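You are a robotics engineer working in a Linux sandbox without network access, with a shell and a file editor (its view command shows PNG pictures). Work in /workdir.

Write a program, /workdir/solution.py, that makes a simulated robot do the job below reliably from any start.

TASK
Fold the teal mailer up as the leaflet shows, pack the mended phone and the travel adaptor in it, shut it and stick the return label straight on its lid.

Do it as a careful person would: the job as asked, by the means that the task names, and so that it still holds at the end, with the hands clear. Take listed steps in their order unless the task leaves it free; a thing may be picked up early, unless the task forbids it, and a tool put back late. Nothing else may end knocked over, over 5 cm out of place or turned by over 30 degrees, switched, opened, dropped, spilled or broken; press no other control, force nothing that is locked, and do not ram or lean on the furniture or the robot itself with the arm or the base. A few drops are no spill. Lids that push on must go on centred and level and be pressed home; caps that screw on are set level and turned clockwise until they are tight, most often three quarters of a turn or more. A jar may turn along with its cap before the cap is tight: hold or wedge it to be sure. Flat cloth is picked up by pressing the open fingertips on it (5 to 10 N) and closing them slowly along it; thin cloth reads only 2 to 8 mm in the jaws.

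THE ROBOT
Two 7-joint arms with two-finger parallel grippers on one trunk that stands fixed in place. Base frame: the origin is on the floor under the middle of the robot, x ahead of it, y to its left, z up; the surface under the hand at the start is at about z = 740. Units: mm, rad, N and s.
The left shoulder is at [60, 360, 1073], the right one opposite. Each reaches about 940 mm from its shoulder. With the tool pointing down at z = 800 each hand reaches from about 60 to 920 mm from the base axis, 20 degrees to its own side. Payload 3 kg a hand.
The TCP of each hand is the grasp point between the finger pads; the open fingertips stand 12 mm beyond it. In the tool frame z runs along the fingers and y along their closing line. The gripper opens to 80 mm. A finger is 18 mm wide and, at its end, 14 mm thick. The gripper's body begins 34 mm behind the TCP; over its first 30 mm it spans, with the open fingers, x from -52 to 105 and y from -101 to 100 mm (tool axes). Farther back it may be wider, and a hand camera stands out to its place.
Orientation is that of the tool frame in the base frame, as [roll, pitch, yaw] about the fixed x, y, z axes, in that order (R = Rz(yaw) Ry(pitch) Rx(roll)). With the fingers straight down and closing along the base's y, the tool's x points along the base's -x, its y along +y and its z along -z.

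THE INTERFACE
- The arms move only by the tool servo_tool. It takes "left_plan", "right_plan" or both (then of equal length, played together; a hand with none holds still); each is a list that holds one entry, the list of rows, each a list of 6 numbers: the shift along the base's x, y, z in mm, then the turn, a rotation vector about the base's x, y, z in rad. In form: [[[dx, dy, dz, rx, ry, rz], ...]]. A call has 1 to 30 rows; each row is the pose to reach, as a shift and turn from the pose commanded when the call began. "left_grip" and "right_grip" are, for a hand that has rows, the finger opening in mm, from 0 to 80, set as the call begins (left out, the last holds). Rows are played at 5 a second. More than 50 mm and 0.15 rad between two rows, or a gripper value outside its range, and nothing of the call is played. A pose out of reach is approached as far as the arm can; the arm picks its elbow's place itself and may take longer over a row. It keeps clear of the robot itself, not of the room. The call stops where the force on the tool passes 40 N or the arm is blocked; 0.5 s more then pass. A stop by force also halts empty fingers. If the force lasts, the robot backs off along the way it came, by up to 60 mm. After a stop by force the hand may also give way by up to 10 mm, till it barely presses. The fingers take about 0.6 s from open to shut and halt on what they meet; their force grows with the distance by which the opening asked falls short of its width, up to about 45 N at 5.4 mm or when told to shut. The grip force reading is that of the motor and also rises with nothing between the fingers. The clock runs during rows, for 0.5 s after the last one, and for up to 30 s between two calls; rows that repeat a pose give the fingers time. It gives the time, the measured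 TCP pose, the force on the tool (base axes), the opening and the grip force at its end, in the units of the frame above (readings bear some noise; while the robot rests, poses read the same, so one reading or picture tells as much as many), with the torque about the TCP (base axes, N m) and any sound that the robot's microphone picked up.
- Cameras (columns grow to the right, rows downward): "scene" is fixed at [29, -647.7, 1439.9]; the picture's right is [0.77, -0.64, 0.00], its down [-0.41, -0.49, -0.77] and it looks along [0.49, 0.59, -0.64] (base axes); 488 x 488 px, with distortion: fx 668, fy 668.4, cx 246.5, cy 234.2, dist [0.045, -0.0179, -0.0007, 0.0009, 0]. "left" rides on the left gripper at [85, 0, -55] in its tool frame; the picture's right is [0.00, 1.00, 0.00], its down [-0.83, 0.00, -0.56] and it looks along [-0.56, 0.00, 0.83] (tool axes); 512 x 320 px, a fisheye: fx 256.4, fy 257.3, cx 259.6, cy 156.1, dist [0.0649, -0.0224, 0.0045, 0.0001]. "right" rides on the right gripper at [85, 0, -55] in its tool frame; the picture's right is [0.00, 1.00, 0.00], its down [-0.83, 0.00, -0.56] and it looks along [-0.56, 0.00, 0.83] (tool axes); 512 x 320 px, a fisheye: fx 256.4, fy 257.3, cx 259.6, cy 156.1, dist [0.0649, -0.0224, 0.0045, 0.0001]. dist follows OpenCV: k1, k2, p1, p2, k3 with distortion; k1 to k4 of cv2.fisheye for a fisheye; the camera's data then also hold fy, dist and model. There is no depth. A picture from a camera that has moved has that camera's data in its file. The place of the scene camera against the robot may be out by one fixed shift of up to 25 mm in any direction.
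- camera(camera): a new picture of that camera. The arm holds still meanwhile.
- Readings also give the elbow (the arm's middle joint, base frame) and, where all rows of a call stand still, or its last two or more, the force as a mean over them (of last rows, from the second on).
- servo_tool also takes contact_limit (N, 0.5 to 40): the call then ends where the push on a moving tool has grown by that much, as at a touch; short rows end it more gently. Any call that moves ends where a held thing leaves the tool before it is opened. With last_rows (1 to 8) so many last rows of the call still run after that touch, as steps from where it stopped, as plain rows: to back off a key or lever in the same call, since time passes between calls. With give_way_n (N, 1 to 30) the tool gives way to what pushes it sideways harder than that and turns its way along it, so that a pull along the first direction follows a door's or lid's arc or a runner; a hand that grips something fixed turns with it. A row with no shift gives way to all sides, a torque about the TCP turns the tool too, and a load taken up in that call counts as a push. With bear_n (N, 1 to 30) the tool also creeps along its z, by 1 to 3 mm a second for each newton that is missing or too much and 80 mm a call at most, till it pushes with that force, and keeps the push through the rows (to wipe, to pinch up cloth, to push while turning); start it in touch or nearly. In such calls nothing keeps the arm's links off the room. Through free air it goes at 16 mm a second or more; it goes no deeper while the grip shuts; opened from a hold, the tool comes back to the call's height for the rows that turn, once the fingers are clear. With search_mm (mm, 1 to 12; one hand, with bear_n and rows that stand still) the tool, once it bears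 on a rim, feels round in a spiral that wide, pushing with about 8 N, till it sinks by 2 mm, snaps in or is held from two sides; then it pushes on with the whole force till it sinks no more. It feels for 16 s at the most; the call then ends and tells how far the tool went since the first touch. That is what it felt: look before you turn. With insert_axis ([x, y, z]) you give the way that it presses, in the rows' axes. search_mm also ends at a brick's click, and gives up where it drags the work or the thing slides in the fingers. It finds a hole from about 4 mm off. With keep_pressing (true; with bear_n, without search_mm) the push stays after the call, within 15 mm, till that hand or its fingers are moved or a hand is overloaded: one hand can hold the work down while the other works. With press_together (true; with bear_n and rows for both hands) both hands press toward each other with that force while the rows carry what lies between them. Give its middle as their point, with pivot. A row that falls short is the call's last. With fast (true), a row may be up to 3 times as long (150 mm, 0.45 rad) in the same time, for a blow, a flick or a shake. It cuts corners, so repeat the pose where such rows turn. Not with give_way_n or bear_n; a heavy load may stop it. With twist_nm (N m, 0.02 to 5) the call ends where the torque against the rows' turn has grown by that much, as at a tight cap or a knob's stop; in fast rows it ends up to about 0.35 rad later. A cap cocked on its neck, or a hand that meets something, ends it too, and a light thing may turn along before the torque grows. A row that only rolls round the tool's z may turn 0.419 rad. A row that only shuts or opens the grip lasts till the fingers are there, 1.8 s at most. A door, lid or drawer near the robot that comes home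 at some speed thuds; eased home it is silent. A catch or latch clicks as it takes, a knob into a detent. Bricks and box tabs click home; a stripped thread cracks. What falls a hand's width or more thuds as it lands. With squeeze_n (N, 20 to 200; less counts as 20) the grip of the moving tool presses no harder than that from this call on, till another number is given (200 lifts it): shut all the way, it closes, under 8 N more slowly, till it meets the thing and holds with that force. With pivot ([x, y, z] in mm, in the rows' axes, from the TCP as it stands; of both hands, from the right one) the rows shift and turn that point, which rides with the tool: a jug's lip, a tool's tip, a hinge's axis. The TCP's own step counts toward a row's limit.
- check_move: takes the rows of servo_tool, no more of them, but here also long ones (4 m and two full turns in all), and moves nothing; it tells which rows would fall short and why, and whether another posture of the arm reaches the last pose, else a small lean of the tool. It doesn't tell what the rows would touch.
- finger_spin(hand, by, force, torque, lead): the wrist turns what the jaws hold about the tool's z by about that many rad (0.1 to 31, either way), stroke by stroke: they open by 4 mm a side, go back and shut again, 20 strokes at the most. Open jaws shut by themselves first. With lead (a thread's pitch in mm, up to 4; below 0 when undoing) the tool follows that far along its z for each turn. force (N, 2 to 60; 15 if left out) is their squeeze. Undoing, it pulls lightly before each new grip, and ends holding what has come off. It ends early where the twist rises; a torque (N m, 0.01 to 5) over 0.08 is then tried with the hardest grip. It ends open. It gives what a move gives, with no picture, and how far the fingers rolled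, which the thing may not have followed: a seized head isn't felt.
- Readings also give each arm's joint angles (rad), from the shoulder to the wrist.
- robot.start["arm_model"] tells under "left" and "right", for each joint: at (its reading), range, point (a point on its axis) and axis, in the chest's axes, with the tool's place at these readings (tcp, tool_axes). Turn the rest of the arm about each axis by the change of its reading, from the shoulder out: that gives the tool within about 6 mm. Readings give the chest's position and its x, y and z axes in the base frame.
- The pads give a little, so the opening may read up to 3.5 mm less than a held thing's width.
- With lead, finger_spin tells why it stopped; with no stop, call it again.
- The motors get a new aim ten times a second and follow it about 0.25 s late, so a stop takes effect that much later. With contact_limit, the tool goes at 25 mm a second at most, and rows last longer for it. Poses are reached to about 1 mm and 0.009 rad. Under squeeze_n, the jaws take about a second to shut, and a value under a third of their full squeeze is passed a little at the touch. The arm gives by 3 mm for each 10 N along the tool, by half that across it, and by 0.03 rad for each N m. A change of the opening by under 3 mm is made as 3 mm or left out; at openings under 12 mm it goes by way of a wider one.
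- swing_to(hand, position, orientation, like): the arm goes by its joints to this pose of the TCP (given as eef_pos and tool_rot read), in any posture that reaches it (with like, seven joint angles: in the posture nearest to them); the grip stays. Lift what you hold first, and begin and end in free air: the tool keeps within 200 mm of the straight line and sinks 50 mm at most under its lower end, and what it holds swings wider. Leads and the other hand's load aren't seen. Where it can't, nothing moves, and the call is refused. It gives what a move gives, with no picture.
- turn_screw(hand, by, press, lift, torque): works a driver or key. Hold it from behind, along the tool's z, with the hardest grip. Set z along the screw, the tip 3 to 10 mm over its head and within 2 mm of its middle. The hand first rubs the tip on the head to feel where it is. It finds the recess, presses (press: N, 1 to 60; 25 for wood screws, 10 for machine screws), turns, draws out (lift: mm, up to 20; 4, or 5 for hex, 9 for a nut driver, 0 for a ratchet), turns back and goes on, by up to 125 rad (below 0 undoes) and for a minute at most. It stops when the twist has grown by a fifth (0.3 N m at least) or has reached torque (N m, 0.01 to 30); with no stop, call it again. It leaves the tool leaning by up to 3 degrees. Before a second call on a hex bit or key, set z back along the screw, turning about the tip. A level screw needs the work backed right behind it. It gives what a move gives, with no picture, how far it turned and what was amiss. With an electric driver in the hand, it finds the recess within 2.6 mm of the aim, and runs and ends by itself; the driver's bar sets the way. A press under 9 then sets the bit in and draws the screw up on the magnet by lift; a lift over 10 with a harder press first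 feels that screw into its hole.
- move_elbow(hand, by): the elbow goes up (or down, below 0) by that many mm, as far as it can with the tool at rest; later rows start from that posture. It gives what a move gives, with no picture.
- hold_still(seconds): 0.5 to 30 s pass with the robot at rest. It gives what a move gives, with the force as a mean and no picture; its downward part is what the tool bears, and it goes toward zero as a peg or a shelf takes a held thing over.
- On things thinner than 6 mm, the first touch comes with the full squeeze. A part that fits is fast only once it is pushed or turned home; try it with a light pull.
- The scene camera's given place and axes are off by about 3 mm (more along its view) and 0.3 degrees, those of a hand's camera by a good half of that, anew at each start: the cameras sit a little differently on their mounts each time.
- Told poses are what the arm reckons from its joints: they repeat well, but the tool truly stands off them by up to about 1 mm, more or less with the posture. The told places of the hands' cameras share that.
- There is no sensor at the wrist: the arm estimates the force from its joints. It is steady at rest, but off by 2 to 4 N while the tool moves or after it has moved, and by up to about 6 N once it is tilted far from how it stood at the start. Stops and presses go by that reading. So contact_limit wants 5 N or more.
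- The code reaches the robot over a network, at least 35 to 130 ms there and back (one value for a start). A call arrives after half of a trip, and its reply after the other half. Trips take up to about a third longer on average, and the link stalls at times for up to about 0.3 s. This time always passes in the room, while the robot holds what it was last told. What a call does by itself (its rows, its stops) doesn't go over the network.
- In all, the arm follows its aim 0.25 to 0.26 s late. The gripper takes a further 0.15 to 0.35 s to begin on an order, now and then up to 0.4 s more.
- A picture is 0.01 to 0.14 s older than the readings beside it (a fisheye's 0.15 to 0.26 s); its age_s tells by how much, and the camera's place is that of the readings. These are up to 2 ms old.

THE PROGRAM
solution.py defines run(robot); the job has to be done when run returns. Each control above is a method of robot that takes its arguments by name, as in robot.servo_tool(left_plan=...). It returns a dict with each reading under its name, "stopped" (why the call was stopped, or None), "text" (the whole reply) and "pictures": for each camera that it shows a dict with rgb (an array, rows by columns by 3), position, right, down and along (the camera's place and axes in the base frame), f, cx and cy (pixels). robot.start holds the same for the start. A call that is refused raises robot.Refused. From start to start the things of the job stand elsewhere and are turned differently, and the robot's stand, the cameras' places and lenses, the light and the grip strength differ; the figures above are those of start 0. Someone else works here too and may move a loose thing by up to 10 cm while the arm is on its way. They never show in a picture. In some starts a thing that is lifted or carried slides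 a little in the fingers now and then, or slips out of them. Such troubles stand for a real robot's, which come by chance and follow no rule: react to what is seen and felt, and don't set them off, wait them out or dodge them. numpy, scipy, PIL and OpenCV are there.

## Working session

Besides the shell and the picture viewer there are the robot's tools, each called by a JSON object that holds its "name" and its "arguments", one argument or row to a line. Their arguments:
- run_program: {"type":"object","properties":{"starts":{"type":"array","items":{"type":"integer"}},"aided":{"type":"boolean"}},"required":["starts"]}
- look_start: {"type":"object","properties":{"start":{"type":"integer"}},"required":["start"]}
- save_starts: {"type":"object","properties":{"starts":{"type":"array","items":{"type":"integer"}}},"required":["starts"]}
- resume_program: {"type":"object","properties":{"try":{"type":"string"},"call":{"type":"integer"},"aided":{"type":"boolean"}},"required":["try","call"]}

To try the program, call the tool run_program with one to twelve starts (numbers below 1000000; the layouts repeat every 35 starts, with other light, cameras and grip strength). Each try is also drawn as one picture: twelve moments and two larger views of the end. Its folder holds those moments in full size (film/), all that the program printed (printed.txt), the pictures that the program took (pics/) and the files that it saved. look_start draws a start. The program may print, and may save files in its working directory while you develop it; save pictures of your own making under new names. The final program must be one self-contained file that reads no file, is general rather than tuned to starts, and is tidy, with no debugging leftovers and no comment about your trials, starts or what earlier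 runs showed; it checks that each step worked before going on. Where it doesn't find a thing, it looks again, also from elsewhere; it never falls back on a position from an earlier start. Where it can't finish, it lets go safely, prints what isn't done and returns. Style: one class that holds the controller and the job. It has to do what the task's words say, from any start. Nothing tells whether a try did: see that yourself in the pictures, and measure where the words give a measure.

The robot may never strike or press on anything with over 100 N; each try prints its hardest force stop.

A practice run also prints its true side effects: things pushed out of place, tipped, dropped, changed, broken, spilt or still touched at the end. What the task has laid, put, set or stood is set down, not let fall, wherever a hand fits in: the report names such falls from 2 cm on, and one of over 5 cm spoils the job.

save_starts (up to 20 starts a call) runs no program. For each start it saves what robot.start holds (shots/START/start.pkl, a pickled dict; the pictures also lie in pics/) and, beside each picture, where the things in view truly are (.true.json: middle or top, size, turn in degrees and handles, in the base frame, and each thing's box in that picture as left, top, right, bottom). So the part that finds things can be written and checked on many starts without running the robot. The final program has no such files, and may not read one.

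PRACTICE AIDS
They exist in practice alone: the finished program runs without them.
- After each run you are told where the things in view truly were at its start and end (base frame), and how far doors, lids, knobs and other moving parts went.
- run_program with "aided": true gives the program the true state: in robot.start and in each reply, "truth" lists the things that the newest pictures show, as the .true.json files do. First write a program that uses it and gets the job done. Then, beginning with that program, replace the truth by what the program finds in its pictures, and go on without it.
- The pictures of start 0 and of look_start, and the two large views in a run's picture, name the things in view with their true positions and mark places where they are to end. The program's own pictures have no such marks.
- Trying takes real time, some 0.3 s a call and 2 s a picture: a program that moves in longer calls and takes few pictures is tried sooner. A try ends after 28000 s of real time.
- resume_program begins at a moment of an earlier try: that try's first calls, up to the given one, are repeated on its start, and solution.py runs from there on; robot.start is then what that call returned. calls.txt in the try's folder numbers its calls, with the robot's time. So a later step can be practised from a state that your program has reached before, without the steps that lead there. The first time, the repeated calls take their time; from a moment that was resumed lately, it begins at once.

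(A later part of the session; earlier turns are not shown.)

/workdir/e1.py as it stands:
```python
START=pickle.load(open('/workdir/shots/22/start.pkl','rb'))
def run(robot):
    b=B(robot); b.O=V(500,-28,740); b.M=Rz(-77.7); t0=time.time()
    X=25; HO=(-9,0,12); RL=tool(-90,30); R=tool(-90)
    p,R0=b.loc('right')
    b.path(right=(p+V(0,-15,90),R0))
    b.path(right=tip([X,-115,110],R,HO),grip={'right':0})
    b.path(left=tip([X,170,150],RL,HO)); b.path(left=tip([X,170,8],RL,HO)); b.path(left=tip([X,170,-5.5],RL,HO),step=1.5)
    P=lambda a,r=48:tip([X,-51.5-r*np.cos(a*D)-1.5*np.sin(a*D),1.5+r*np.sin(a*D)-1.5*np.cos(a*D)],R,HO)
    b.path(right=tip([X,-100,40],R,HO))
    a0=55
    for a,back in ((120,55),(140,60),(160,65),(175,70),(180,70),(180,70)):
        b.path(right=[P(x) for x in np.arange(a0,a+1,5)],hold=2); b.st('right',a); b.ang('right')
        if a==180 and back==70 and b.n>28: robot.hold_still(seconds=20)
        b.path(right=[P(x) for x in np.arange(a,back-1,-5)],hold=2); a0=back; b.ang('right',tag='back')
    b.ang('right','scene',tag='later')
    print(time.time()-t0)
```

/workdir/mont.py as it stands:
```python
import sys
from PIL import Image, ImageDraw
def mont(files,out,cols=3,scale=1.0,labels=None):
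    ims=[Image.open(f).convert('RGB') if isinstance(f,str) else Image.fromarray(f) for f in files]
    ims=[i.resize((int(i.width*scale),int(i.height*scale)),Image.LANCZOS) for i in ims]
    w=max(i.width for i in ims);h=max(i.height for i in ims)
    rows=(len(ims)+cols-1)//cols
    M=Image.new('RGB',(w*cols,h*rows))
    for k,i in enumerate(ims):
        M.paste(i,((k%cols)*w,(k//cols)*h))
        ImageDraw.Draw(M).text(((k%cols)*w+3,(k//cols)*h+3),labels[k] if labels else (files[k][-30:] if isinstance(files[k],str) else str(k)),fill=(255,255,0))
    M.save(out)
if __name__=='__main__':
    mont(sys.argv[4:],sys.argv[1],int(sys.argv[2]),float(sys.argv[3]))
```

{"name": "resume_program", "arguments": {
  "try": "016_start22",
  "call": 38,
  "aided": true
}}

```text
start 22: the program crashed; ended at 70 s after 5 calls; force stops 0; side effects: ret box front is still touched; picture: runs/017_start22/film.png
truly, at the start (base frame, mm): teal mailer middle [492.0, -27.0, 741.0], turned -78.0 degrees; mended phone middle [698.0, 176.0, 748.0], turned -167.0 degrees; teal mailer inside top [496.0, -26.0, 743.0], turned -78.0 degrees; travel adaptor middle [561.0, 293.0, 751.0], turned 45.0 degrees; return label middle [519.0, -379.0, 815.0], turned -78.0 degrees; teal mailer left back ear middle [550.0, 95.0, 741.0], turned to 0.0 degrees (shut 90.0, open 0.0); teal mailer left inner wall middle [454.0, 158.0, 741.0], turned to -0.0 degrees (shut 90.0, open 0.0); teal mailer left lid wing middle [633.0, 105.0, 741.0], turned to 0.0 degrees (shut 90.0, open 0.0); teal mailer left wall top middle [461.0, 125.0, 741.0], turned to -0.0 degrees (shut 90.0, open 0.0); teal mailer left outer wall middle [468.0, 91.0, 741.0], turned to -0.0 degrees (shut 90.0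, open 0.0); label feeder middle [569.0, -369.0, 777.0], turned -78.0 degrees; teal mailer right inner wall middle [531.0, -212.0, 741.0], turned to -0.0 degrees (shut 90.0, open 0.0); teal mailer right back ear middle [594.0, -115.0, 741.0], turned to 0.0 degrees (shut 90.0, open 0.0); teal mailer right wall top middle [524.0, -178.0, 741.0], turned to -0.0 degrees (shut 90.0, open 0.0); teal mailer right lid wing middle [674.0, -91.0, 741.0], turned to 0.0 degrees (shut 90.0, open 0.0); teal mailer right outer wall middle [517.0, -144.0, 741.0], turned to -0.0 degrees (shut 90.0, open 0.0)
truly, at the end (base frame, mm): teal mailer middle [444.0, -84.0, 794.0], turned -131.0 degrees; mended phone middle [698.0, 176.0, 748.0], turned -167.0 degrees; teal mailer inside top [447.0, -87.0, 795.0], turned -131.0 degrees; travel adaptor middle [561.0, 293.0, 751.0], turned 45.0 degrees; return label middle [519.0, -379.0, 815.0], turned -78.0 degrees; teal mailer front wall middle [403.0, -55.0, 838.0], turned to 75.2 degrees (shut 90.0, open 0.0); teal mailer right front ear middle [333.0, -135.0, 825.0], turned to -0.0 degrees (shut 90.0, open 0.0); teal mailer left lid wing middle [633.0, -112.0, 773.0], turned to 0.0 degrees (shut 90.0, open 0.0); teal mailer left back ear middle [575.0, -54.0, 787.0], turned to 0.0 degrees (shut 90.0, open 0.0); teal mailer right outer wall middle [366.0, -174.0, 781.0], turned to 0.0 degrees (shut 90.0, open 0.0); teal mailer left inner wall middle [568.0, 57.0, 815.0], turned to 0.0 degrees (shut 90.0, open 0.0); teal mailer left front ear middle [474.0, 26.0, 849.0], turned to 0.0 degrees (shut 90.0, open 0.0); teal mailer left wall top middle [545.0, 32.0, 811.0], turned to 0.0 degrees (shut 90.0, open 0.0); teal mailer right wall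 top middle [343.0, -200.0, 777.0], turned to -0.0 degrees (shut 90.0, open 0.0); teal mailer left outer wall middle [523.0, 6.0, 807.0], turned to 0.0 degrees (shut 90.0, open 0.0); teal mailer back wall middle [506.0, -135.0, 775.0], turned to 3.5 degrees (shut 90.0, open 0.0)
truly, parts that move: teal mailer left back ear turns from 90 (shut) to 0 (open) degrees: 0 at the start, 0 to 0 on the way, 0 at the end; teal mailer left inner wall turns from 90 (shut) to 0 (open) degrees: -0 at the start, -0 to -0 on the way, 0 at the end; teal mailer left lid wing turns from 90 (shut) to 0 (open) degrees: 0 at the start, 0 to 0 on the way, 0 at the end; teal mailer left wall top turns from 90 (shut) to 0 (open) degrees: -0 at the start, -0 to -0 on the way, 0 at the end; teal mailer left outer wall turns from 90 (shut) to 0 (open) degrees: -0 at the start, -0 to 0.1 on the way, 0 at the end; teal mailer right inner wall turns from 90 (shut) to 0 (open) degrees: -0 at the start, -0 to -0 on the way, -0 at the end; teal mailer right back ear turns from 90 (shut) to 0 (open) degrees: 0 at the start, 0 to 0 on the way, 0 at the end; teal mailer right wall top turns from 90 (shut) to 0 (open) degrees: -0 at the start, -0 to -0 on the way, -0 at the end
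   # 5 ['left hand out of reach, approached as far as the arm can: row 7 (row 7: the arm is stretched; short by 3.0 mm and 0.0 rad)']
Traceback (most recent call last):
  File "solution.py", line 134, in run
    b.path(left=tip([X,170,150],RL,HO)); b.path(left=tip([X,170,8],RL,HO)); b.path(left=tip([X,170,-5.5],RL,HO),step=1.5)
                                                                            ~~~~~~^^^^^^^^^^^^^^^^^^^^^^^^^^^^^^^^^^^^^^^
  File "solution.py", line 58, in path
    if 'contact_limit' not in kw: raise RuntimeError('stopped')
                                  ^^^^^^^^^^^^^^^^^^^^^^^^^^^^^
RuntimeError: stopped
```

```bash
cd /workdir; sed -i 's/RL=tool(-90,30)/RL=tool(90,0)/; s/X,170,/X,185,/g' e1.py; cat lib0.py kin.py e1.py > solution.py
```

```text
(no output)
```

{"name": "resume_program", "arguments": {
  "try": "016_start22",
  "call": 39,
  "aided": true
}}

```text
start 22: the program crashed; ended at 70 s after 3 calls; force stops 0; side effects: none; picture: runs/018_start22/film.png
truly, at the start (base frame, mm): teal mailer middle [492.0, -27.0, 741.0], turned -78.0 degrees; mended phone middle [698.0, 176.0, 748.0], turned -167.0 degrees; teal mailer inside top [496.0, -26.0, 743.0], turned -78.0 degrees; travel adaptor middle [561.0, 293.0, 751.0], turned 45.0 degrees; return label middle [519.0, -379.0, 815.0], turned -78.0 degrees; teal mailer left back ear middle [550.0, 95.0, 741.0], turned to 0.0 degrees (shut 90.0, open 0.0); teal mailer left inner wall middle [454.0, 158.0, 741.0], turned to -0.0 degrees (shut 90.0, open 0.0); teal mailer left lid wing middle [633.0, 105.0, 741.0], turned to 0.0 degrees (shut 90.0, open 0.0); teal mailer left wall top middle [461.0, 125.0, 741.0], turned to -0.0 degrees (shut 90.0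, open 0.0); teal mailer left outer wall middle [468.0, 91.0, 741.0], turned to -0.0 degrees (shut 90.0, open 0.0); label feeder middle [569.0, -369.0, 777.0], turned -78.0 degrees; teal mailer right inner wall middle [531.0, -212.0, 741.0], turned to -0.0 degrees (shut 90.0, open 0.0); teal mailer right back ear middle [594.0, -115.0, 741.0], turned to 0.0 degrees (shut 90.0, open 0.0); teal mailer right wall top middle [524.0, -178.0, 741.0], turned to -0.0 degrees (shut 90.0, open 0.0); teal mailer right lid wing middle [674.0, -91.0, 741.0], turned to 0.0 degrees (shut 90.0, open 0.0); teal mailer right outer wall middle [517.0, -144.0, 741.0], turned to -0.0 degrees (shut 90.0, open 0.0)
truly, at the end (base frame, mm): teal mailer middle [500.0, -28.0, 742.0], turned -78.0 degrees; mended phone middle [698.0, 176.0, 748.0], turned -167.0 degrees; teal mailer inside top [504.0, -27.0, 743.0], turned -78.0 degrees; travel adaptor middle [561.0, 293.0, 751.0], turned 45.0 degrees; return label middle [519.0, -379.0, 815.0], turned -78.0 degrees; teal mailer front wall middle [436.0, -42.0, 769.0], turned to 61.7 degrees (shut 90.0, open 0.0); teal mailer right front ear middle [459.0, -147.0, 768.0], turned to -0.0 degrees (shut 90.0, open 0.0); teal mailer left front ear middle [414.0, 63.0, 768.0], turned to 0.0 degrees (shut 90.0, open 0.0); teal mailer left lid wing middle [640.0, 105.0, 742.0], turned to 0.0 degrees (shut 90.0, open 0.0); teal mailer right outer wall middle [526.0, -145.0, 742.0], turned to 0.0 degrees (shut 90.0, open 0.0); teal mailer left back ear middle [557.0, 95.0, 742.0], turned to 0.0 degrees (shut 90.0, open 0.0); teal mailer lid middle [661.0, 7.0, 742.0], turned to -0.0 degrees (shut 90.0, open 0.0); teal mailer back wall middle [582.0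, -10.0, 742.0], turned to 0.1 degrees (shut 90.0, open 0.0); teal mailer right wall top middle [533.0, -179.0, 742.0], turned to -0.0 degrees (shut 90.0, open 0.0); teal mailer left outer wall middle [475.0, 90.0, 742.0], turned to 0.0 degrees (shut 90.0, open 0.0); teal mailer tuck flap middle [737.0, 23.0, 742.0], turned to 0.0 degrees (shut 90.0, open 0.0)
truly, parts that move: teal mailer left back ear turns from 90 (shut) to 0 (open) degrees: 0 at the start, 0 to 0 on the way, 0 at the end; teal mailer left inner wall turns from 90 (shut) to 0 (open) degrees: -0 at the start, -0 to -0 on the way, 0 at the end; teal mailer left lid wing turns from 90 (shut) to 0 (open) degrees: 0 at the start, 0 to 0 on the way, 0 at the end; teal mailer left wall top turns from 90 (shut) to 0 (open) degrees: -0 at the start, -0 to -0 on the way, 0 at the end; teal mailer left outer wall turns from 90 (shut) to 0 (open) degrees: -0 at the start, -0 to -0 on the way, 0 at the end; teal mailer right inner wall turns from 90 (shut) to 0 (open) degrees: -0 at the start, -0 to -0 on the way, -0 at the end; teal mailer right back ear turns from 90 (shut) to 0 (open) degrees: 0 at the start, 0 to 0 on the way, 0 at the end; teal mailer right wall top turns from 90 (shut) to 0 (open) degrees: -0 at the start, -0 to -0 on the way, -0 at the end
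   # 3 ['left hand out of reach, approached as far as the arm can: row 12 (row 12: joint 7 at its end (1 is at the shoulder); short by 18.0 mm and 0.14 rad)']
Traceback (most recent call last):
  File "solution.py", line 134, in run
    b.path(left=tip([X,185,150],RL,HO)); b.path(left=tip([X,185,8],RL,HO)); b.path(left=tip([X,185,-5.5],RL,HO),step=1.5)
    ~~~~~~^^^^^^^^^^^^^^^^^^^^^^^^^^^^^
  File "solution.py", line 58, in path
    if 'contact_limit' not in kw: raise RuntimeError('stopped')
                                  ^^^^^^^^^^^^^^^^^^^^^^^^^^^^^
RuntimeError: stopped
```

```bash
cd /workdir; sed -i 's/RL=tool(90,0)/RL=tool(-90,0)/' e1.py; cat lib0.py kin.py e1.py > solution.py
```

```text
(no output)
```

{"name": "resume_program", "arguments": {
  "try": "016_start22",
  "call": 39,
  "aided": true
}}

```text
start 22: the program crashed; ended at 77 s after 7 calls; force stops 0; side effects: ret box front is still touched; ret box lid is still touched; picture: runs/019_start22/film.png
truly, at the start (base frame, mm): teal mailer middle [492.0, -27.0, 741.0], turned -78.0 degrees; mended phone middle [698.0, 176.0, 748.0], turned -167.0 degrees; teal mailer inside top [496.0, -26.0, 743.0], turned -78.0 degrees; travel adaptor middle [561.0, 293.0, 751.0], turned 45.0 degrees; return label middle [519.0, -379.0, 815.0], turned -78.0 degrees; teal mailer left back ear middle [550.0, 95.0, 741.0], turned to 0.0 degrees (shut 90.0, open 0.0); teal mailer left inner wall middle [454.0, 158.0, 741.0], turned to -0.0 degrees (shut 90.0, open 0.0); teal mailer left lid wing middle [633.0, 105.0, 741.0], turned to 0.0 degrees (shut 90.0, open 0.0); teal mailer left wall top middle [461.0, 125.0, 741.0], turned to -0.0 degrees (shut 90.0, open 0.0); teal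 mailer left outer wall middle [468.0, 91.0, 741.0], turned to -0.0 degrees (shut 90.0, open 0.0); label feeder middle [569.0, -369.0, 777.0], turned -78.0 degrees; teal mailer right inner wall middle [531.0, -212.0, 741.0], turned to -0.0 degrees (shut 90.0, open 0.0); teal mailer right back ear middle [594.0, -115.0, 741.0], turned to 0.0 degrees (shut 90.0, open 0.0); teal mailer right wall top middle [524.0, -178.0, 741.0], turned to -0.0 degrees (shut 90.0, open 0.0); teal mailer right lid wing middle [674.0, -91.0, 741.0], turned to 0.0 degrees (shut 90.0, open 0.0); teal mailer right outer wall middle [517.0, -144.0, 741.0], turned to -0.0 degrees (shut 90.0, open 0.0)
truly, at the end (base frame, mm): teal mailer middle [502.0, -29.0, 742.0], turned -78.0 degrees; mended phone middle [698.0, 176.0, 748.0], turned -167.0 degrees; teal mailer inside top [506.0, -28.0, 743.0], turned -78.0 degrees; travel adaptor middle [561.0, 293.0, 751.0], turned 45.0 degrees; return label middle [519.0, -379.0, 815.0], turned -78.0 degrees; teal mailer lid middle [663.0, 6.0, 741.0], turned to 0.0 degrees (shut 90.0, open 0.0); teal mailer front wall middle [466.0, -36.0, 769.0], turned to 117.9 degrees (shut 90.0, open 0.0); teal mailer tuck flap middle [739.0, 22.0, 741.0], turned to 0.0 degrees (shut 90.0, open 0.0); teal mailer right lid wing middle [684.0, -92.0, 742.0], turned to 0.3 degrees (shut 90.0, open 0.0); teal mailer right front ear middle [488.0, -142.0, 768.0], turned to -0.0 degrees (shut 90.0, open 0.0); teal mailer back wall middle [583.0, -11.0, 741.0], turned to -0.0 degrees (shut 90.0, open 0.0); teal mailer right outer wall middle [527.0, -146.0, 742.0], turned to 0.0 degrees (shut 90.0, open 0.0); teal mailer left lid wing middle [641.0, 104.0, 742.0],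 turned to 0.0 degrees (shut 90.0, open 0.0); teal mailer right back ear middle [604.0, -117.0, 742.0], turned to 0.0 degrees (shut 90.0, open 0.0); teal mailer left front ear middle [443.0, 69.0, 768.0], turned to 0.0 degrees (shut 90.0, open 0.0); teal mailer right wall top middle [535.0, -180.0, 742.0], turned to -0.0 degrees (shut 90.0, open 0.0)
truly, parts that move: teal mailer left back ear turns from 90 (shut) to 0 (open) degrees: 0 at the start, 0 to 0 on the way, 0 at the end; teal mailer left inner wall turns from 90 (shut) to 0 (open) degrees: -0 at the start, -0 to -0 on the way, 0 at the end; teal mailer left lid wing turns from 90 (shut) to 0 (open) degrees: 0 at the start, 0 to 0 on the way, 0 at the end; teal mailer left wall top turns from 90 (shut) to 0 (open) degrees: -0 at the start, -0 to -0 on the way, 0 at the end; teal mailer left outer wall turns from 90 (shut) to 0 (open) degrees: -0 at the start, -0 to -0 on the way, 0 at the end; teal mailer right inner wall turns from 90 (shut) to 0 (open) degrees: -0 at the start, -0 to -0 on the way, -0 at the end; teal mailer right back ear turns from 90 (shut) to 0 (open) degrees: 0 at the start, 0 to 0 on the way, 0 at the end; teal mailer right wall top turns from 90 (shut) to 0 (open) degrees: -0 at the start, -0 to -0 on the way, -0 at the end
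   # 7 ['right hand out of reach, approached as far as the arm can: row 14 (row 14: the arm would meet the other arm; short by 4.0 mm and 0.0 rad)']
Traceback (most recent call last):
  File "solution.py", line 139, in run
    b.path(right=[P(x) for x in np.arange(a0,a+1,5)],hold=2); b.st('right',a); b.ang('right')
    ~~~~~~^^^^^^^^^^^^^^^^^^^^^^^^^^^^^^^^^^^^^^^^^^^^^^^^^^
  File "solution.py", line 58, in path
    if 'contact_limit' not in kw: raise RuntimeError('stopped')
                                  ^^^^^^^^^^^^^^^^^^^^^^^^^^^^^
RuntimeError: stopped
```

```bash
cd /workdir; sed -i 's/RL=tool(-90,0)/RL=tool(0,50)/; s/X,185,/X,165,/g' e1.py; cat lib0.py kin.py e1.py > solution.py
```

```text
(no output)
```

{"name": "resume_program", "arguments": {
  "try": "016_start22",
  "call": 39,
  "aided": true
}}

```text
start 22: the program crashed; ended at 95 s after 15 calls; force stops 1, the hardest at 43 N; side effects: ret box front is still touched; ret box lid is still touched; picture: runs/020_start22/film.png
truly, at the start (base frame, mm): teal mailer middle [492.0, -27.0, 741.0], turned -78.0 degrees; mended phone middle [698.0, 176.0, 748.0], turned -167.0 degrees; teal mailer inside top [496.0, -26.0, 743.0], turned -78.0 degrees; travel adaptor middle [561.0, 293.0, 751.0], turned 45.0 degrees; return label middle [519.0, -379.0, 815.0], turned -78.0 degrees; teal mailer left back ear middle [550.0, 95.0, 741.0], turned to 0.0 degrees (shut 90.0, open 0.0); teal mailer left inner wall middle [454.0, 158.0, 741.0], turned to -0.0 degrees (shut 90.0, open 0.0); teal mailer left lid wing middle [633.0, 105.0, 741.0], turned to 0.0 degrees (shut 90.0, open 0.0); teal mailer left wall top middle [461.0, 125.0, 741.0], turned to -0.0 degrees (shut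 90.0, open 0.0); teal mailer left outer wall middle [468.0, 91.0, 741.0], turned to -0.0 degrees (shut 90.0, open 0.0); label feeder middle [569.0, -369.0, 777.0], turned -78.0 degrees; teal mailer right inner wall middle [531.0, -212.0, 741.0], turned to -0.0 degrees (shut 90.0, open 0.0); teal mailer right back ear middle [594.0, -115.0, 741.0], turned to 0.0 degrees (shut 90.0, open 0.0); teal mailer right wall top middle [524.0, -178.0, 741.0], turned to -0.0 degrees (shut 90.0, open 0.0); teal mailer right lid wing middle [674.0, -91.0, 741.0], turned to 0.0 degrees (shut 90.0, open 0.0); teal mailer right outer wall middle [517.0, -144.0, 741.0], turned to -0.0 degrees (shut 90.0, open 0.0)
truly, at the end (base frame, mm): teal mailer middle [517.0, -27.0, 741.0], turned -77.0 degrees; mended phone middle [701.0, 178.0, 748.0], turned -164.0 degrees; teal mailer inside top [521.0, -26.0, 743.0], turned -77.0 degrees; travel adaptor middle [561.0, 293.0, 751.0], turned 45.0 degrees; return label middle [519.0, -379.0, 815.0], turned -78.0 degrees; teal mailer front wall middle [490.0, -33.0, 762.0], turned to 137.7 degrees (shut 90.0, open 0.0); teal mailer lid middle [678.0, 11.0, 741.0], turned to 0.0 degrees (shut 90.0, open 0.0); teal mailer back wall middle [598.0, -8.0, 741.0], turned to -0.0 degrees (shut 90.0, open 0.0); teal mailer right lid wing middle [700.0, -87.0, 742.0], turned to 0.3 degrees (shut 90.0, open 0.0); teal mailer right front ear middle [512.0, -138.0, 763.0], turned to -5.0 degrees (shut 90.0, open 0.0); teal mailer tuck flap middle [753.0, 28.0, 742.0], turned to 0.0 degrees (shut 90.0, open 0.0); teal mailer right back ear middle [621.0, -113.0, 742.0], turned to 0.1 degrees (shut 90.0, open 0.0); teal mailer right outer wall middle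 [545.0, -143.0, 742.0], turned to 0.0 degrees (shut 90.0, open 0.0); teal mailer left lid wing middle [655.0, 108.0, 742.0], turned to 0.5 degrees (shut 90.0, open 0.0); teal mailer left front ear middle [463.0, 71.0, 763.0], turned to -5.0 degrees (shut 90.0, open 0.0); teal mailer right wall top middle [552.0, -177.0, 742.0], turned to 0.0 degrees (shut 90.0, open 0.0)
truly, parts that move: teal mailer left back ear turns from 90 (shut) to 0 (open) degrees: 0 at the start, 0 to 0 on the way, 0 at the end; teal mailer left inner wall turns from 90 (shut) to 0 (open) degrees: -0 at the start, -0 to -0 on the way, 0 at the end; teal mailer left lid wing turns from 90 (shut) to 0 (open) degrees: 0 at the start, 0 to 0.5 on the way, 0.5 at the end; teal mailer left wall top turns from 90 (shut) to 0 (open) degrees: -0 at the start, -0 to -0 on the way, 0 at the end; teal mailer left outer wall turns from 90 (shut) to 0 (open) degrees: -0 at the start, -0 to -0 on the way, 0 at the end; teal mailer right inner wall turns from 90 (shut) to 0 (open) degrees: -0 at the start, -0 to -0 on the way, -0 at the end; teal mailer right back ear turns from 90 (shut) to 0 (open) degrees: 0 at the start, 0 to 0.1 on the way, 0.1 at the end; teal mailer right wall top turns from 90 (shut) to 0 (open) degrees: -0 at the start, -0 to -0 on the way, 0 at the end
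[7] 120 right p [ 25.2 -39.8  45.1] err [  0.2  -2.  -10.7] F [-0.9 -1.1  3.7] T [-0.14, -0.13, 0.06] w 0.0
[8]  F=125 | base (array([0., 0., 2.]), -78.0, 0)
[10] back F=67 | base (array([0., 0., 2.]), -78.0, 0)
[11] 140 right p [ 25.5 -27.7  38.3] err [ 0.5 -3.  -7.2] F [ 2.4 -7.2 12.5] T [-0.06, 0.09, 0.02] w 0.0
[12]  F=141 lfe=-8 rfe=-8 | base (array([-1.1,  4.3,  1. ]), -78.0, 0)
[14] back F=76 lfe=-1 rfe=-1 | base (array([-1.1,  4.3,  2. ]), -78.0, 0)
   # 15 ['stopped in row 22 (right hand): the force on the tool passed its limit at 43 N (the readings are from after the stop); the commanded pose is now the measured one']
Traceback (most recent call last):
  File "solution.py", line 139, in run
    b.path(right=[P(x) for x in np.arange(a0,a+1,5)],hold=2); b.st('right',a); b.ang('right')
    ~~~~~~^^^^^^^^^^^^^^^^^^^^^^^^^^^^^^^^^^^^^^^^^^^^^^^^^^
  File "solution.py", line 58, in path
    if 'contact_limit' not in kw: raise RuntimeError('stopped')
                                  ^^^^^^^^^^^^^^^^^^^^^^^^^^^^^
RuntimeError: stopped
```

```bash
cd /workdir; ls; cat lib0.py; cat kin.py; cat e1.py; ls runs; ls runs/020_start22 runs/020_start22/film runs/020_start22/pics
```

```text
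devlib.py
e1.py
kin.py
lib0.py
mont.py
pics
runs
shots
solution.py
start0
v
vis.py
import numpy as np, cv2, pickle, json, time
from scipy.spatial.transform import Rotation as Rot
from PIL import Image
np.set_printoptions(precision=1,suppress=True,linewidth=200)
def Rm(rpy): return Rot.from_euler('xyz',rpy).as_matrix()
def rv(v): return Rot.from_rotvec(v).as_matrix()
D=np.pi/180
def Rz(a): return rv([0,0,a*D])
def Ry(a): return rv([0,a*D,0])
def Rx(a): return rv([a*D,0,0])
DOWN=np.diag([-1.,1,-1])
def V(*a): return np.array(a,float)
SH={'teal mailer ':'','front wall':'F','back wall':'B','left ':'l','right ':'r','front ear':'fe','back ear':'be','outer wall':'O','wall top':'T','inner wall':'I','lid wing':'W','tuck flap':'K','lid':'L'}
class B:
    def __init__(s,robot):
        s.r=robot; s.last=robot.start; s.n=0; s.cmd={h:s.pose(h) for h in('left','right')}
        s.th={}; s.note(robot.start); s.O=V(0,0,740); s.M=np.eye(3)
    def note(s,r):
        for t in r.get('truth') or []: s.th[t['name']]=t
    def frame(s):
        m=s.th['teal mailer']; s.O=V(m['centre'][0],m['centre'][1],740); s.M=Rz(m['yaw'])
    def W(s,p,R): return s.O+s.M@np.asarray(p,float), s.M@R
    def loc(s,h):
        p,R=s.pose(h); return s.M.T@(p-s.O), s.M.T@R
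    def pose(s,h): return np.array(s.last[h+'_eef_pos'],float),Rm(s.last[h+'_tool_rot'])
    def path(s,step=45,astep=0.14,grip={},hold=0,world=False,**kw):
        T={h:kw.pop(h) for h in('left','right') if h in kw}
        T={h:([w] if isinstance(w,tuple) else w) for h,w in T.items()}
        if not world: T={h:[s.W(*q) for q in w] for h,w in T.items()}
        rows={h:[] for h in T}; cur={h:s.cmd[h] for h in T}
        for k in range(max(len(w) for w in T.values())):
            n=1;d={}
            for h,w in T.items():
                p,R=w[min(k,len(w)-1)]; p0,R0=cur[h]
                dp=np.array(p,float)-p0; v=Rot.from_matrix(R@R0.T).as_rotvec(); d[h]=(p0,R0,dp,v)
                n=max(n,int(np.ceil(np.linalg.norm(dp)/step)),int(np.ceil(np.linalg.norm(v)/astep)))
            for h,(p0,R0,dp,v) in d.items():
                rows[h]+=[(p0+dp*(i+1)/n,rv(v*(i+1)/n)@R0) for i in range(n)]; cur[h]=rows[h][-1]
        for h in T: rows[h]+=[rows[h][-1]]*hold
        N=len(next(iter(rows.values()))); i=0
        while i<N:
            m=min(N-i,20 if N-i>30 else 30); a={}
            for h in T:
                p0,R0=s.cmd[h]
                while m>1 and max(Rot.from_matrix(R@R0.T).magnitude() for p,R in rows[h][i:i+m])>2.9: m-=1
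            for h in T:
                p0,R0=s.cmd[h]
                a[h+'_plan']=[[[float(x) for x in np.r_[p-p0,Rot.from_matrix(R@R0.T).as_rotvec()]] for p,R in rows[h][i:i+m]]]
                if h in grip: a[h+'_grip']=grip[h]
            s.last=s.r.servo_tool(**a,**kw); s.n+=1; i+=m
            for h in T: s.cmd[h]=rows[h][i-1]
            if s.last['stopped'] or 'bear_n' in kw:
                for h in T: s.cmd[h]=s.pose(h)
            ex=[l for l in s.last['text'].split('\n') if not l.startswith(('left_','right_','chest','clock','left joints allow','right joints allow'))]
            ex=[l[:330] for l in ex if not l.startswith('stops so')]
            if ex: print('   #',s.n,ex)
            if s.last['stopped'] or 'out of reach' in s.last['text']:
                if 'contact_limit' not in kw: raise RuntimeError('stopped')
                break
        return s.last
    def check(s,h,*Q,world=False):
        p0,R0=s.cmd[h]; Q=[q if world else s.W(*q) for q in Q]
        r=s.r.check_move(**{h+'_plan':[[[float(x) for x in np.r_[p-p0,Rot.from_matrix(R@R0.T).as_rotvec()]] for p,R in Q]]}); s.n+=1
        return r
    def swing(s,h,Q,like,world=False):
        p,R=Q if world else s.W(*Q)
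        q,er=Arm(s.r.start if 'arm_model' in s.r.start else START,h).ik(p,R,like)
        s.last=s.r.swing_to(hand=h,position=[float(x) for x in p],orientation=[float(x) for x in Rot.from_matrix(R).as_euler('xyz')],like=[float(x) for x in q]); s.n+=1
        s.cmd[h]=(p,R); print('swing',h,np.round(q,2).tolist(),s.last[h+'_joint angles'],s.last['stopped'])
    def st(s,h,tag=''):
        p,R=s.loc(h); e=s.M.T@(s.pose(h)[0]-s.cmd[h][0])
        print(f'[{s.n}]',tag,h,'p',p,'err',e,'F',s.M.T@np.array(s.last[h+'_ft_force']),'T',np.round(s.M.T@np.array(s.last[h+'_ft_torque']),2).tolist(),'w',s.last[h+'_width'])
    def snap(s,c,name=None):
        r=s.r.camera(camera=c); s.n+=1; p=r['pictures'][c]; s.note(r); s.tr=r.get('truth') or []
        if name: pickle.dump((p,r.get('truth')),open(name+'.pkl','wb'))
        return p
    def ang(s,*cams,tag=''):
        seen={}
        for c in cams:
            s.snap(c)
            for t in s.tr: seen[t['name']]=t
        o=[]
        for n,t in sorted(seen.items()):
            if 'now' in t and abs(t['now'])>0.5:
                for a,b in SH.items(): n=n.replace(a,b)
                o.append(f"{n}={t['now']:.0f}")
        m=seen.get('teal mailer')
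        print(f'[{s.n}]',tag,' '.join(o),'| base',(s.M.T@(np.array(m['centre'])-s.O),m['yaw'],m['tilt']) if m else None)
def tool(cam,tilt=0):
    """camera side points to azimuth cam (deg); tilt>0 swings the fingers toward the camera side"""
    return Rz(cam-180)@Ry(tilt)@DOWN
def tip(p,R,off=(0,0,12)): return (np.asarray(p,float)-R@np.asarray(off,float),R)
class Arm:
    def __init__(s,start,h):
        m=start['arm_model'][h]; s.h=h; c=np.array(start['chest position']); A=np.array(start['chest axes']).T
        s.q0=np.array(m['at']); s.lo,s.hi=np.array(m['range']).T
        s.pt=np.array(m['point'])@A.T+c; ax=np.array(m['axis'])@A.T; s.ax=ax/np.linalg.norm(ax,axis=1)[:,None]
        s.tcp=A@np.array(m['tcp'])+c; s.R0=Rot.from_matrix(A@np.array(m['tool_axes']).T).as_matrix()
        s.K=[np.array([[0,-a[2],a[1]],[a[2],0,-a[0]],[-a[1],a[0],0]]) for a in s.ax]; s.K2=[k@k for k in s.K]
    def fk(s,q):
        R=np.eye(3); t=np.zeros(3); P=np.empty((7,3)); A=np.empty((7,3)); d=q-s.q0; sn=np.sin(d); cs=1-np.cos(d)
        for i in range(7):
            P[i]=R@s.pt[i]+t; A[i]=R@s.ax[i]
            R=R@(np.eye(3)+sn[i]*s.K[i]+cs[i]*s.K2[i]); t=P[i]-R@s.pt[i]
        return R@s.tcp+t,R@s.R0,P,A
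    def ik(s,p,R,q,n=60,bias=0.0,ref=None):
        q=np.array(q,float); mid=(s.lo+s.hi)/2 if ref is None else ref; span=(s.hi-s.lo)/2
        for i in range(n):
            p1,R1,P,A=s.fk(q); E=R@R1.T
            w=np.array([E[2,1]-E[1,2],E[0,2]-E[2,0],E[1,0]-E[0,1]])/2; sn=np.linalg.norm(w); an=np.arctan2(sn,(np.trace(E)-1)/2)
            e=np.r_[(p-p1)/400,w*an/max(sn,1e-9)]; er=np.linalg.norm(e)
            if er<1e-3 and (bias==0 or i>=n-10): break
            J=np.vstack([np.cross(A,p1-P).T/400,A.T]); Ji=J.T@np.linalg.inv(J@J.T+2e-3*np.eye(6))
            dq=Ji@e
            if bias and i<n-10:
                u=(q-mid)/span; dq+=(np.eye(7)-Ji@J)@(-bias*(0.3*u+u**5))
            q=np.clip(q+dq*min(1,0.4/np.abs(dq).max()),s.lo+0.02,s.hi-0.02)
        return q,er
    def margin(s,q): return np.minimum(q-s.lo,s.hi-q).min()
    def sols(s,p,R,n=24,seed=0):
        rng=np.random.default_rng(seed); out=[]
        for k in range(n):
            q=s.q0+rng.normal(0,1,7)*np.array([.6,.4,.6,.3,1.2,.6,1.8])
            q,er=s.ik(p,R,np.clip(q,s.lo,s.hi),n=70,bias=0.5)
            if er<2e-3 and all(np.abs(q-o).max()>0.5 for o in out): out.append(q)
        return sorted(out,key=lambda q:-s.margin(q))
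START=pickle.load(open('/workdir/shots/22/start.pkl','rb'))
def run(robot):
    b=B(robot); b.O=V(500,-28,740); b.M=Rz(-77.7); t0=time.time()
    X=25; HO=(-9,0,12); RL=tool(0,50); R=tool(-90)
    p,R0=b.loc('right')
    b.path(right=(p+V(0,-15,90),R0))
    b.path(right=tip([X,-115,110],R,HO),grip={'right':0})
    b.path(left=tip([X,165,150],RL,HO)); b.path(left=tip([X,165,8],RL,HO)); b.path(left=tip([X,165,-5.5],RL,HO),step=1.5)
    P=lambda a,r=48:tip([X,-51.5-r*np.cos(a*D)-1.5*np.sin(a*D),1.5+r*np.sin(a*D)-1.5*np.cos(a*D)],R,HO)
    b.path(right=tip([X,-100,40],R,HO))
    a0=55
    for a,back in ((120,55),(140,60),(160,65),(175,70),(180,70),(180,70)):
        b.path(right=[P(x) for x in np.arange(a0,a+1,5)],hold=2); b.st('right',a); b.ang('right')
        if a==180 and back==70 and b.n>28: robot.hold_still(seconds=20)
        b.path(right=[P(x) for x in np.arange(a,back-1,-5)],hold=2); a0=back; b.ang('right',tag='back')
    b.ang('right','scene',tag='later')
    print(time.time()-t0)
003_start0
004_start15
005_start13
006_start13
007_start13
008_start13
009_start13
010_start13
011_start22
012_start22
013_start22
014_start13
015_start22
016_start22
017_start22
018_start22
019_start22
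020_start22
runs/020_start22:
calls.txt
film
film.png
pics
printed.txt
solution.py

runs/020_start22/film:
00_58s.png
01_64s.png
02_64s.png
03_69s.png
04_69s.png
05_77s.png
06_77s.png
07_86s.png
08_86s.png
09_95s.png
10_95s.png
11_95s.png

runs/020_start22/pics:
064_right.json
064_right.png
066_right.json
066_right.png
069_right.json
069_right.png
071_right.json
071_right.png
```

```bash
cd /workdir; cat runs/020_start22/printed.txt | cut -c1-400; python3 mont.py v/m1.png 2 1.4 runs/020_start22/pics/064_right.png runs/020_start22/pics/066_right.png runs/020_start22/pics/069_right.png runs/020_start22/pics/071_right.png
```

```text
[7] 120 right p [ 25.2 -39.8  45.1] err [  0.2  -2.  -10.7] F [-0.9 -1.1  3.7] T [-0.14, -0.13, 0.06] w 0.0
[8]  F=125 | base (array([0., 0., 2.]), -78.0, 0)
[10] back F=67 | base (array([0., 0., 2.]), -78.0, 0)
[11] 140 right p [ 25.5 -27.7  38.3] err [ 0.5 -3.  -7.2] F [ 2.4 -7.2 12.5] T [-0.06, 0.09, 0.02] w 0.0
[12]  F=141 lfe=-8 rfe=-8 | base (array([-1.1,  4.3,  1. ]), -78.0, 0)
[14] back F=76 lfe=-1 rfe=-1 | base (array([-1.1,  4.3,  2. ]), -78.0, 0)
   # 15 ['stopped in row 22 (right hand): the force on the tool passed its limit at 43 N (the readings are from after the stop); the commanded pose is now the measured one']
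Traceback (most recent call last):
  File "solution.py", line 139, in run
    b.path(right=[P(x) for x in np.arange(a0,a+1,5)],hold=2); b.st('right',a); b.ang('right')
    ~~~~~~^^^^^^^^^^^^^^^^^^^^^^^^^^^^^^^^^^^^^^^^^^^^^^^^^^
  File "solution.py", line 58, in path
    if 'contact_limit' not in kw: raise RuntimeError('stopped')
                                  ^^^^^^^^^^^^^^^^^^^^^^^^^^^^^
RuntimeError: stopped
```

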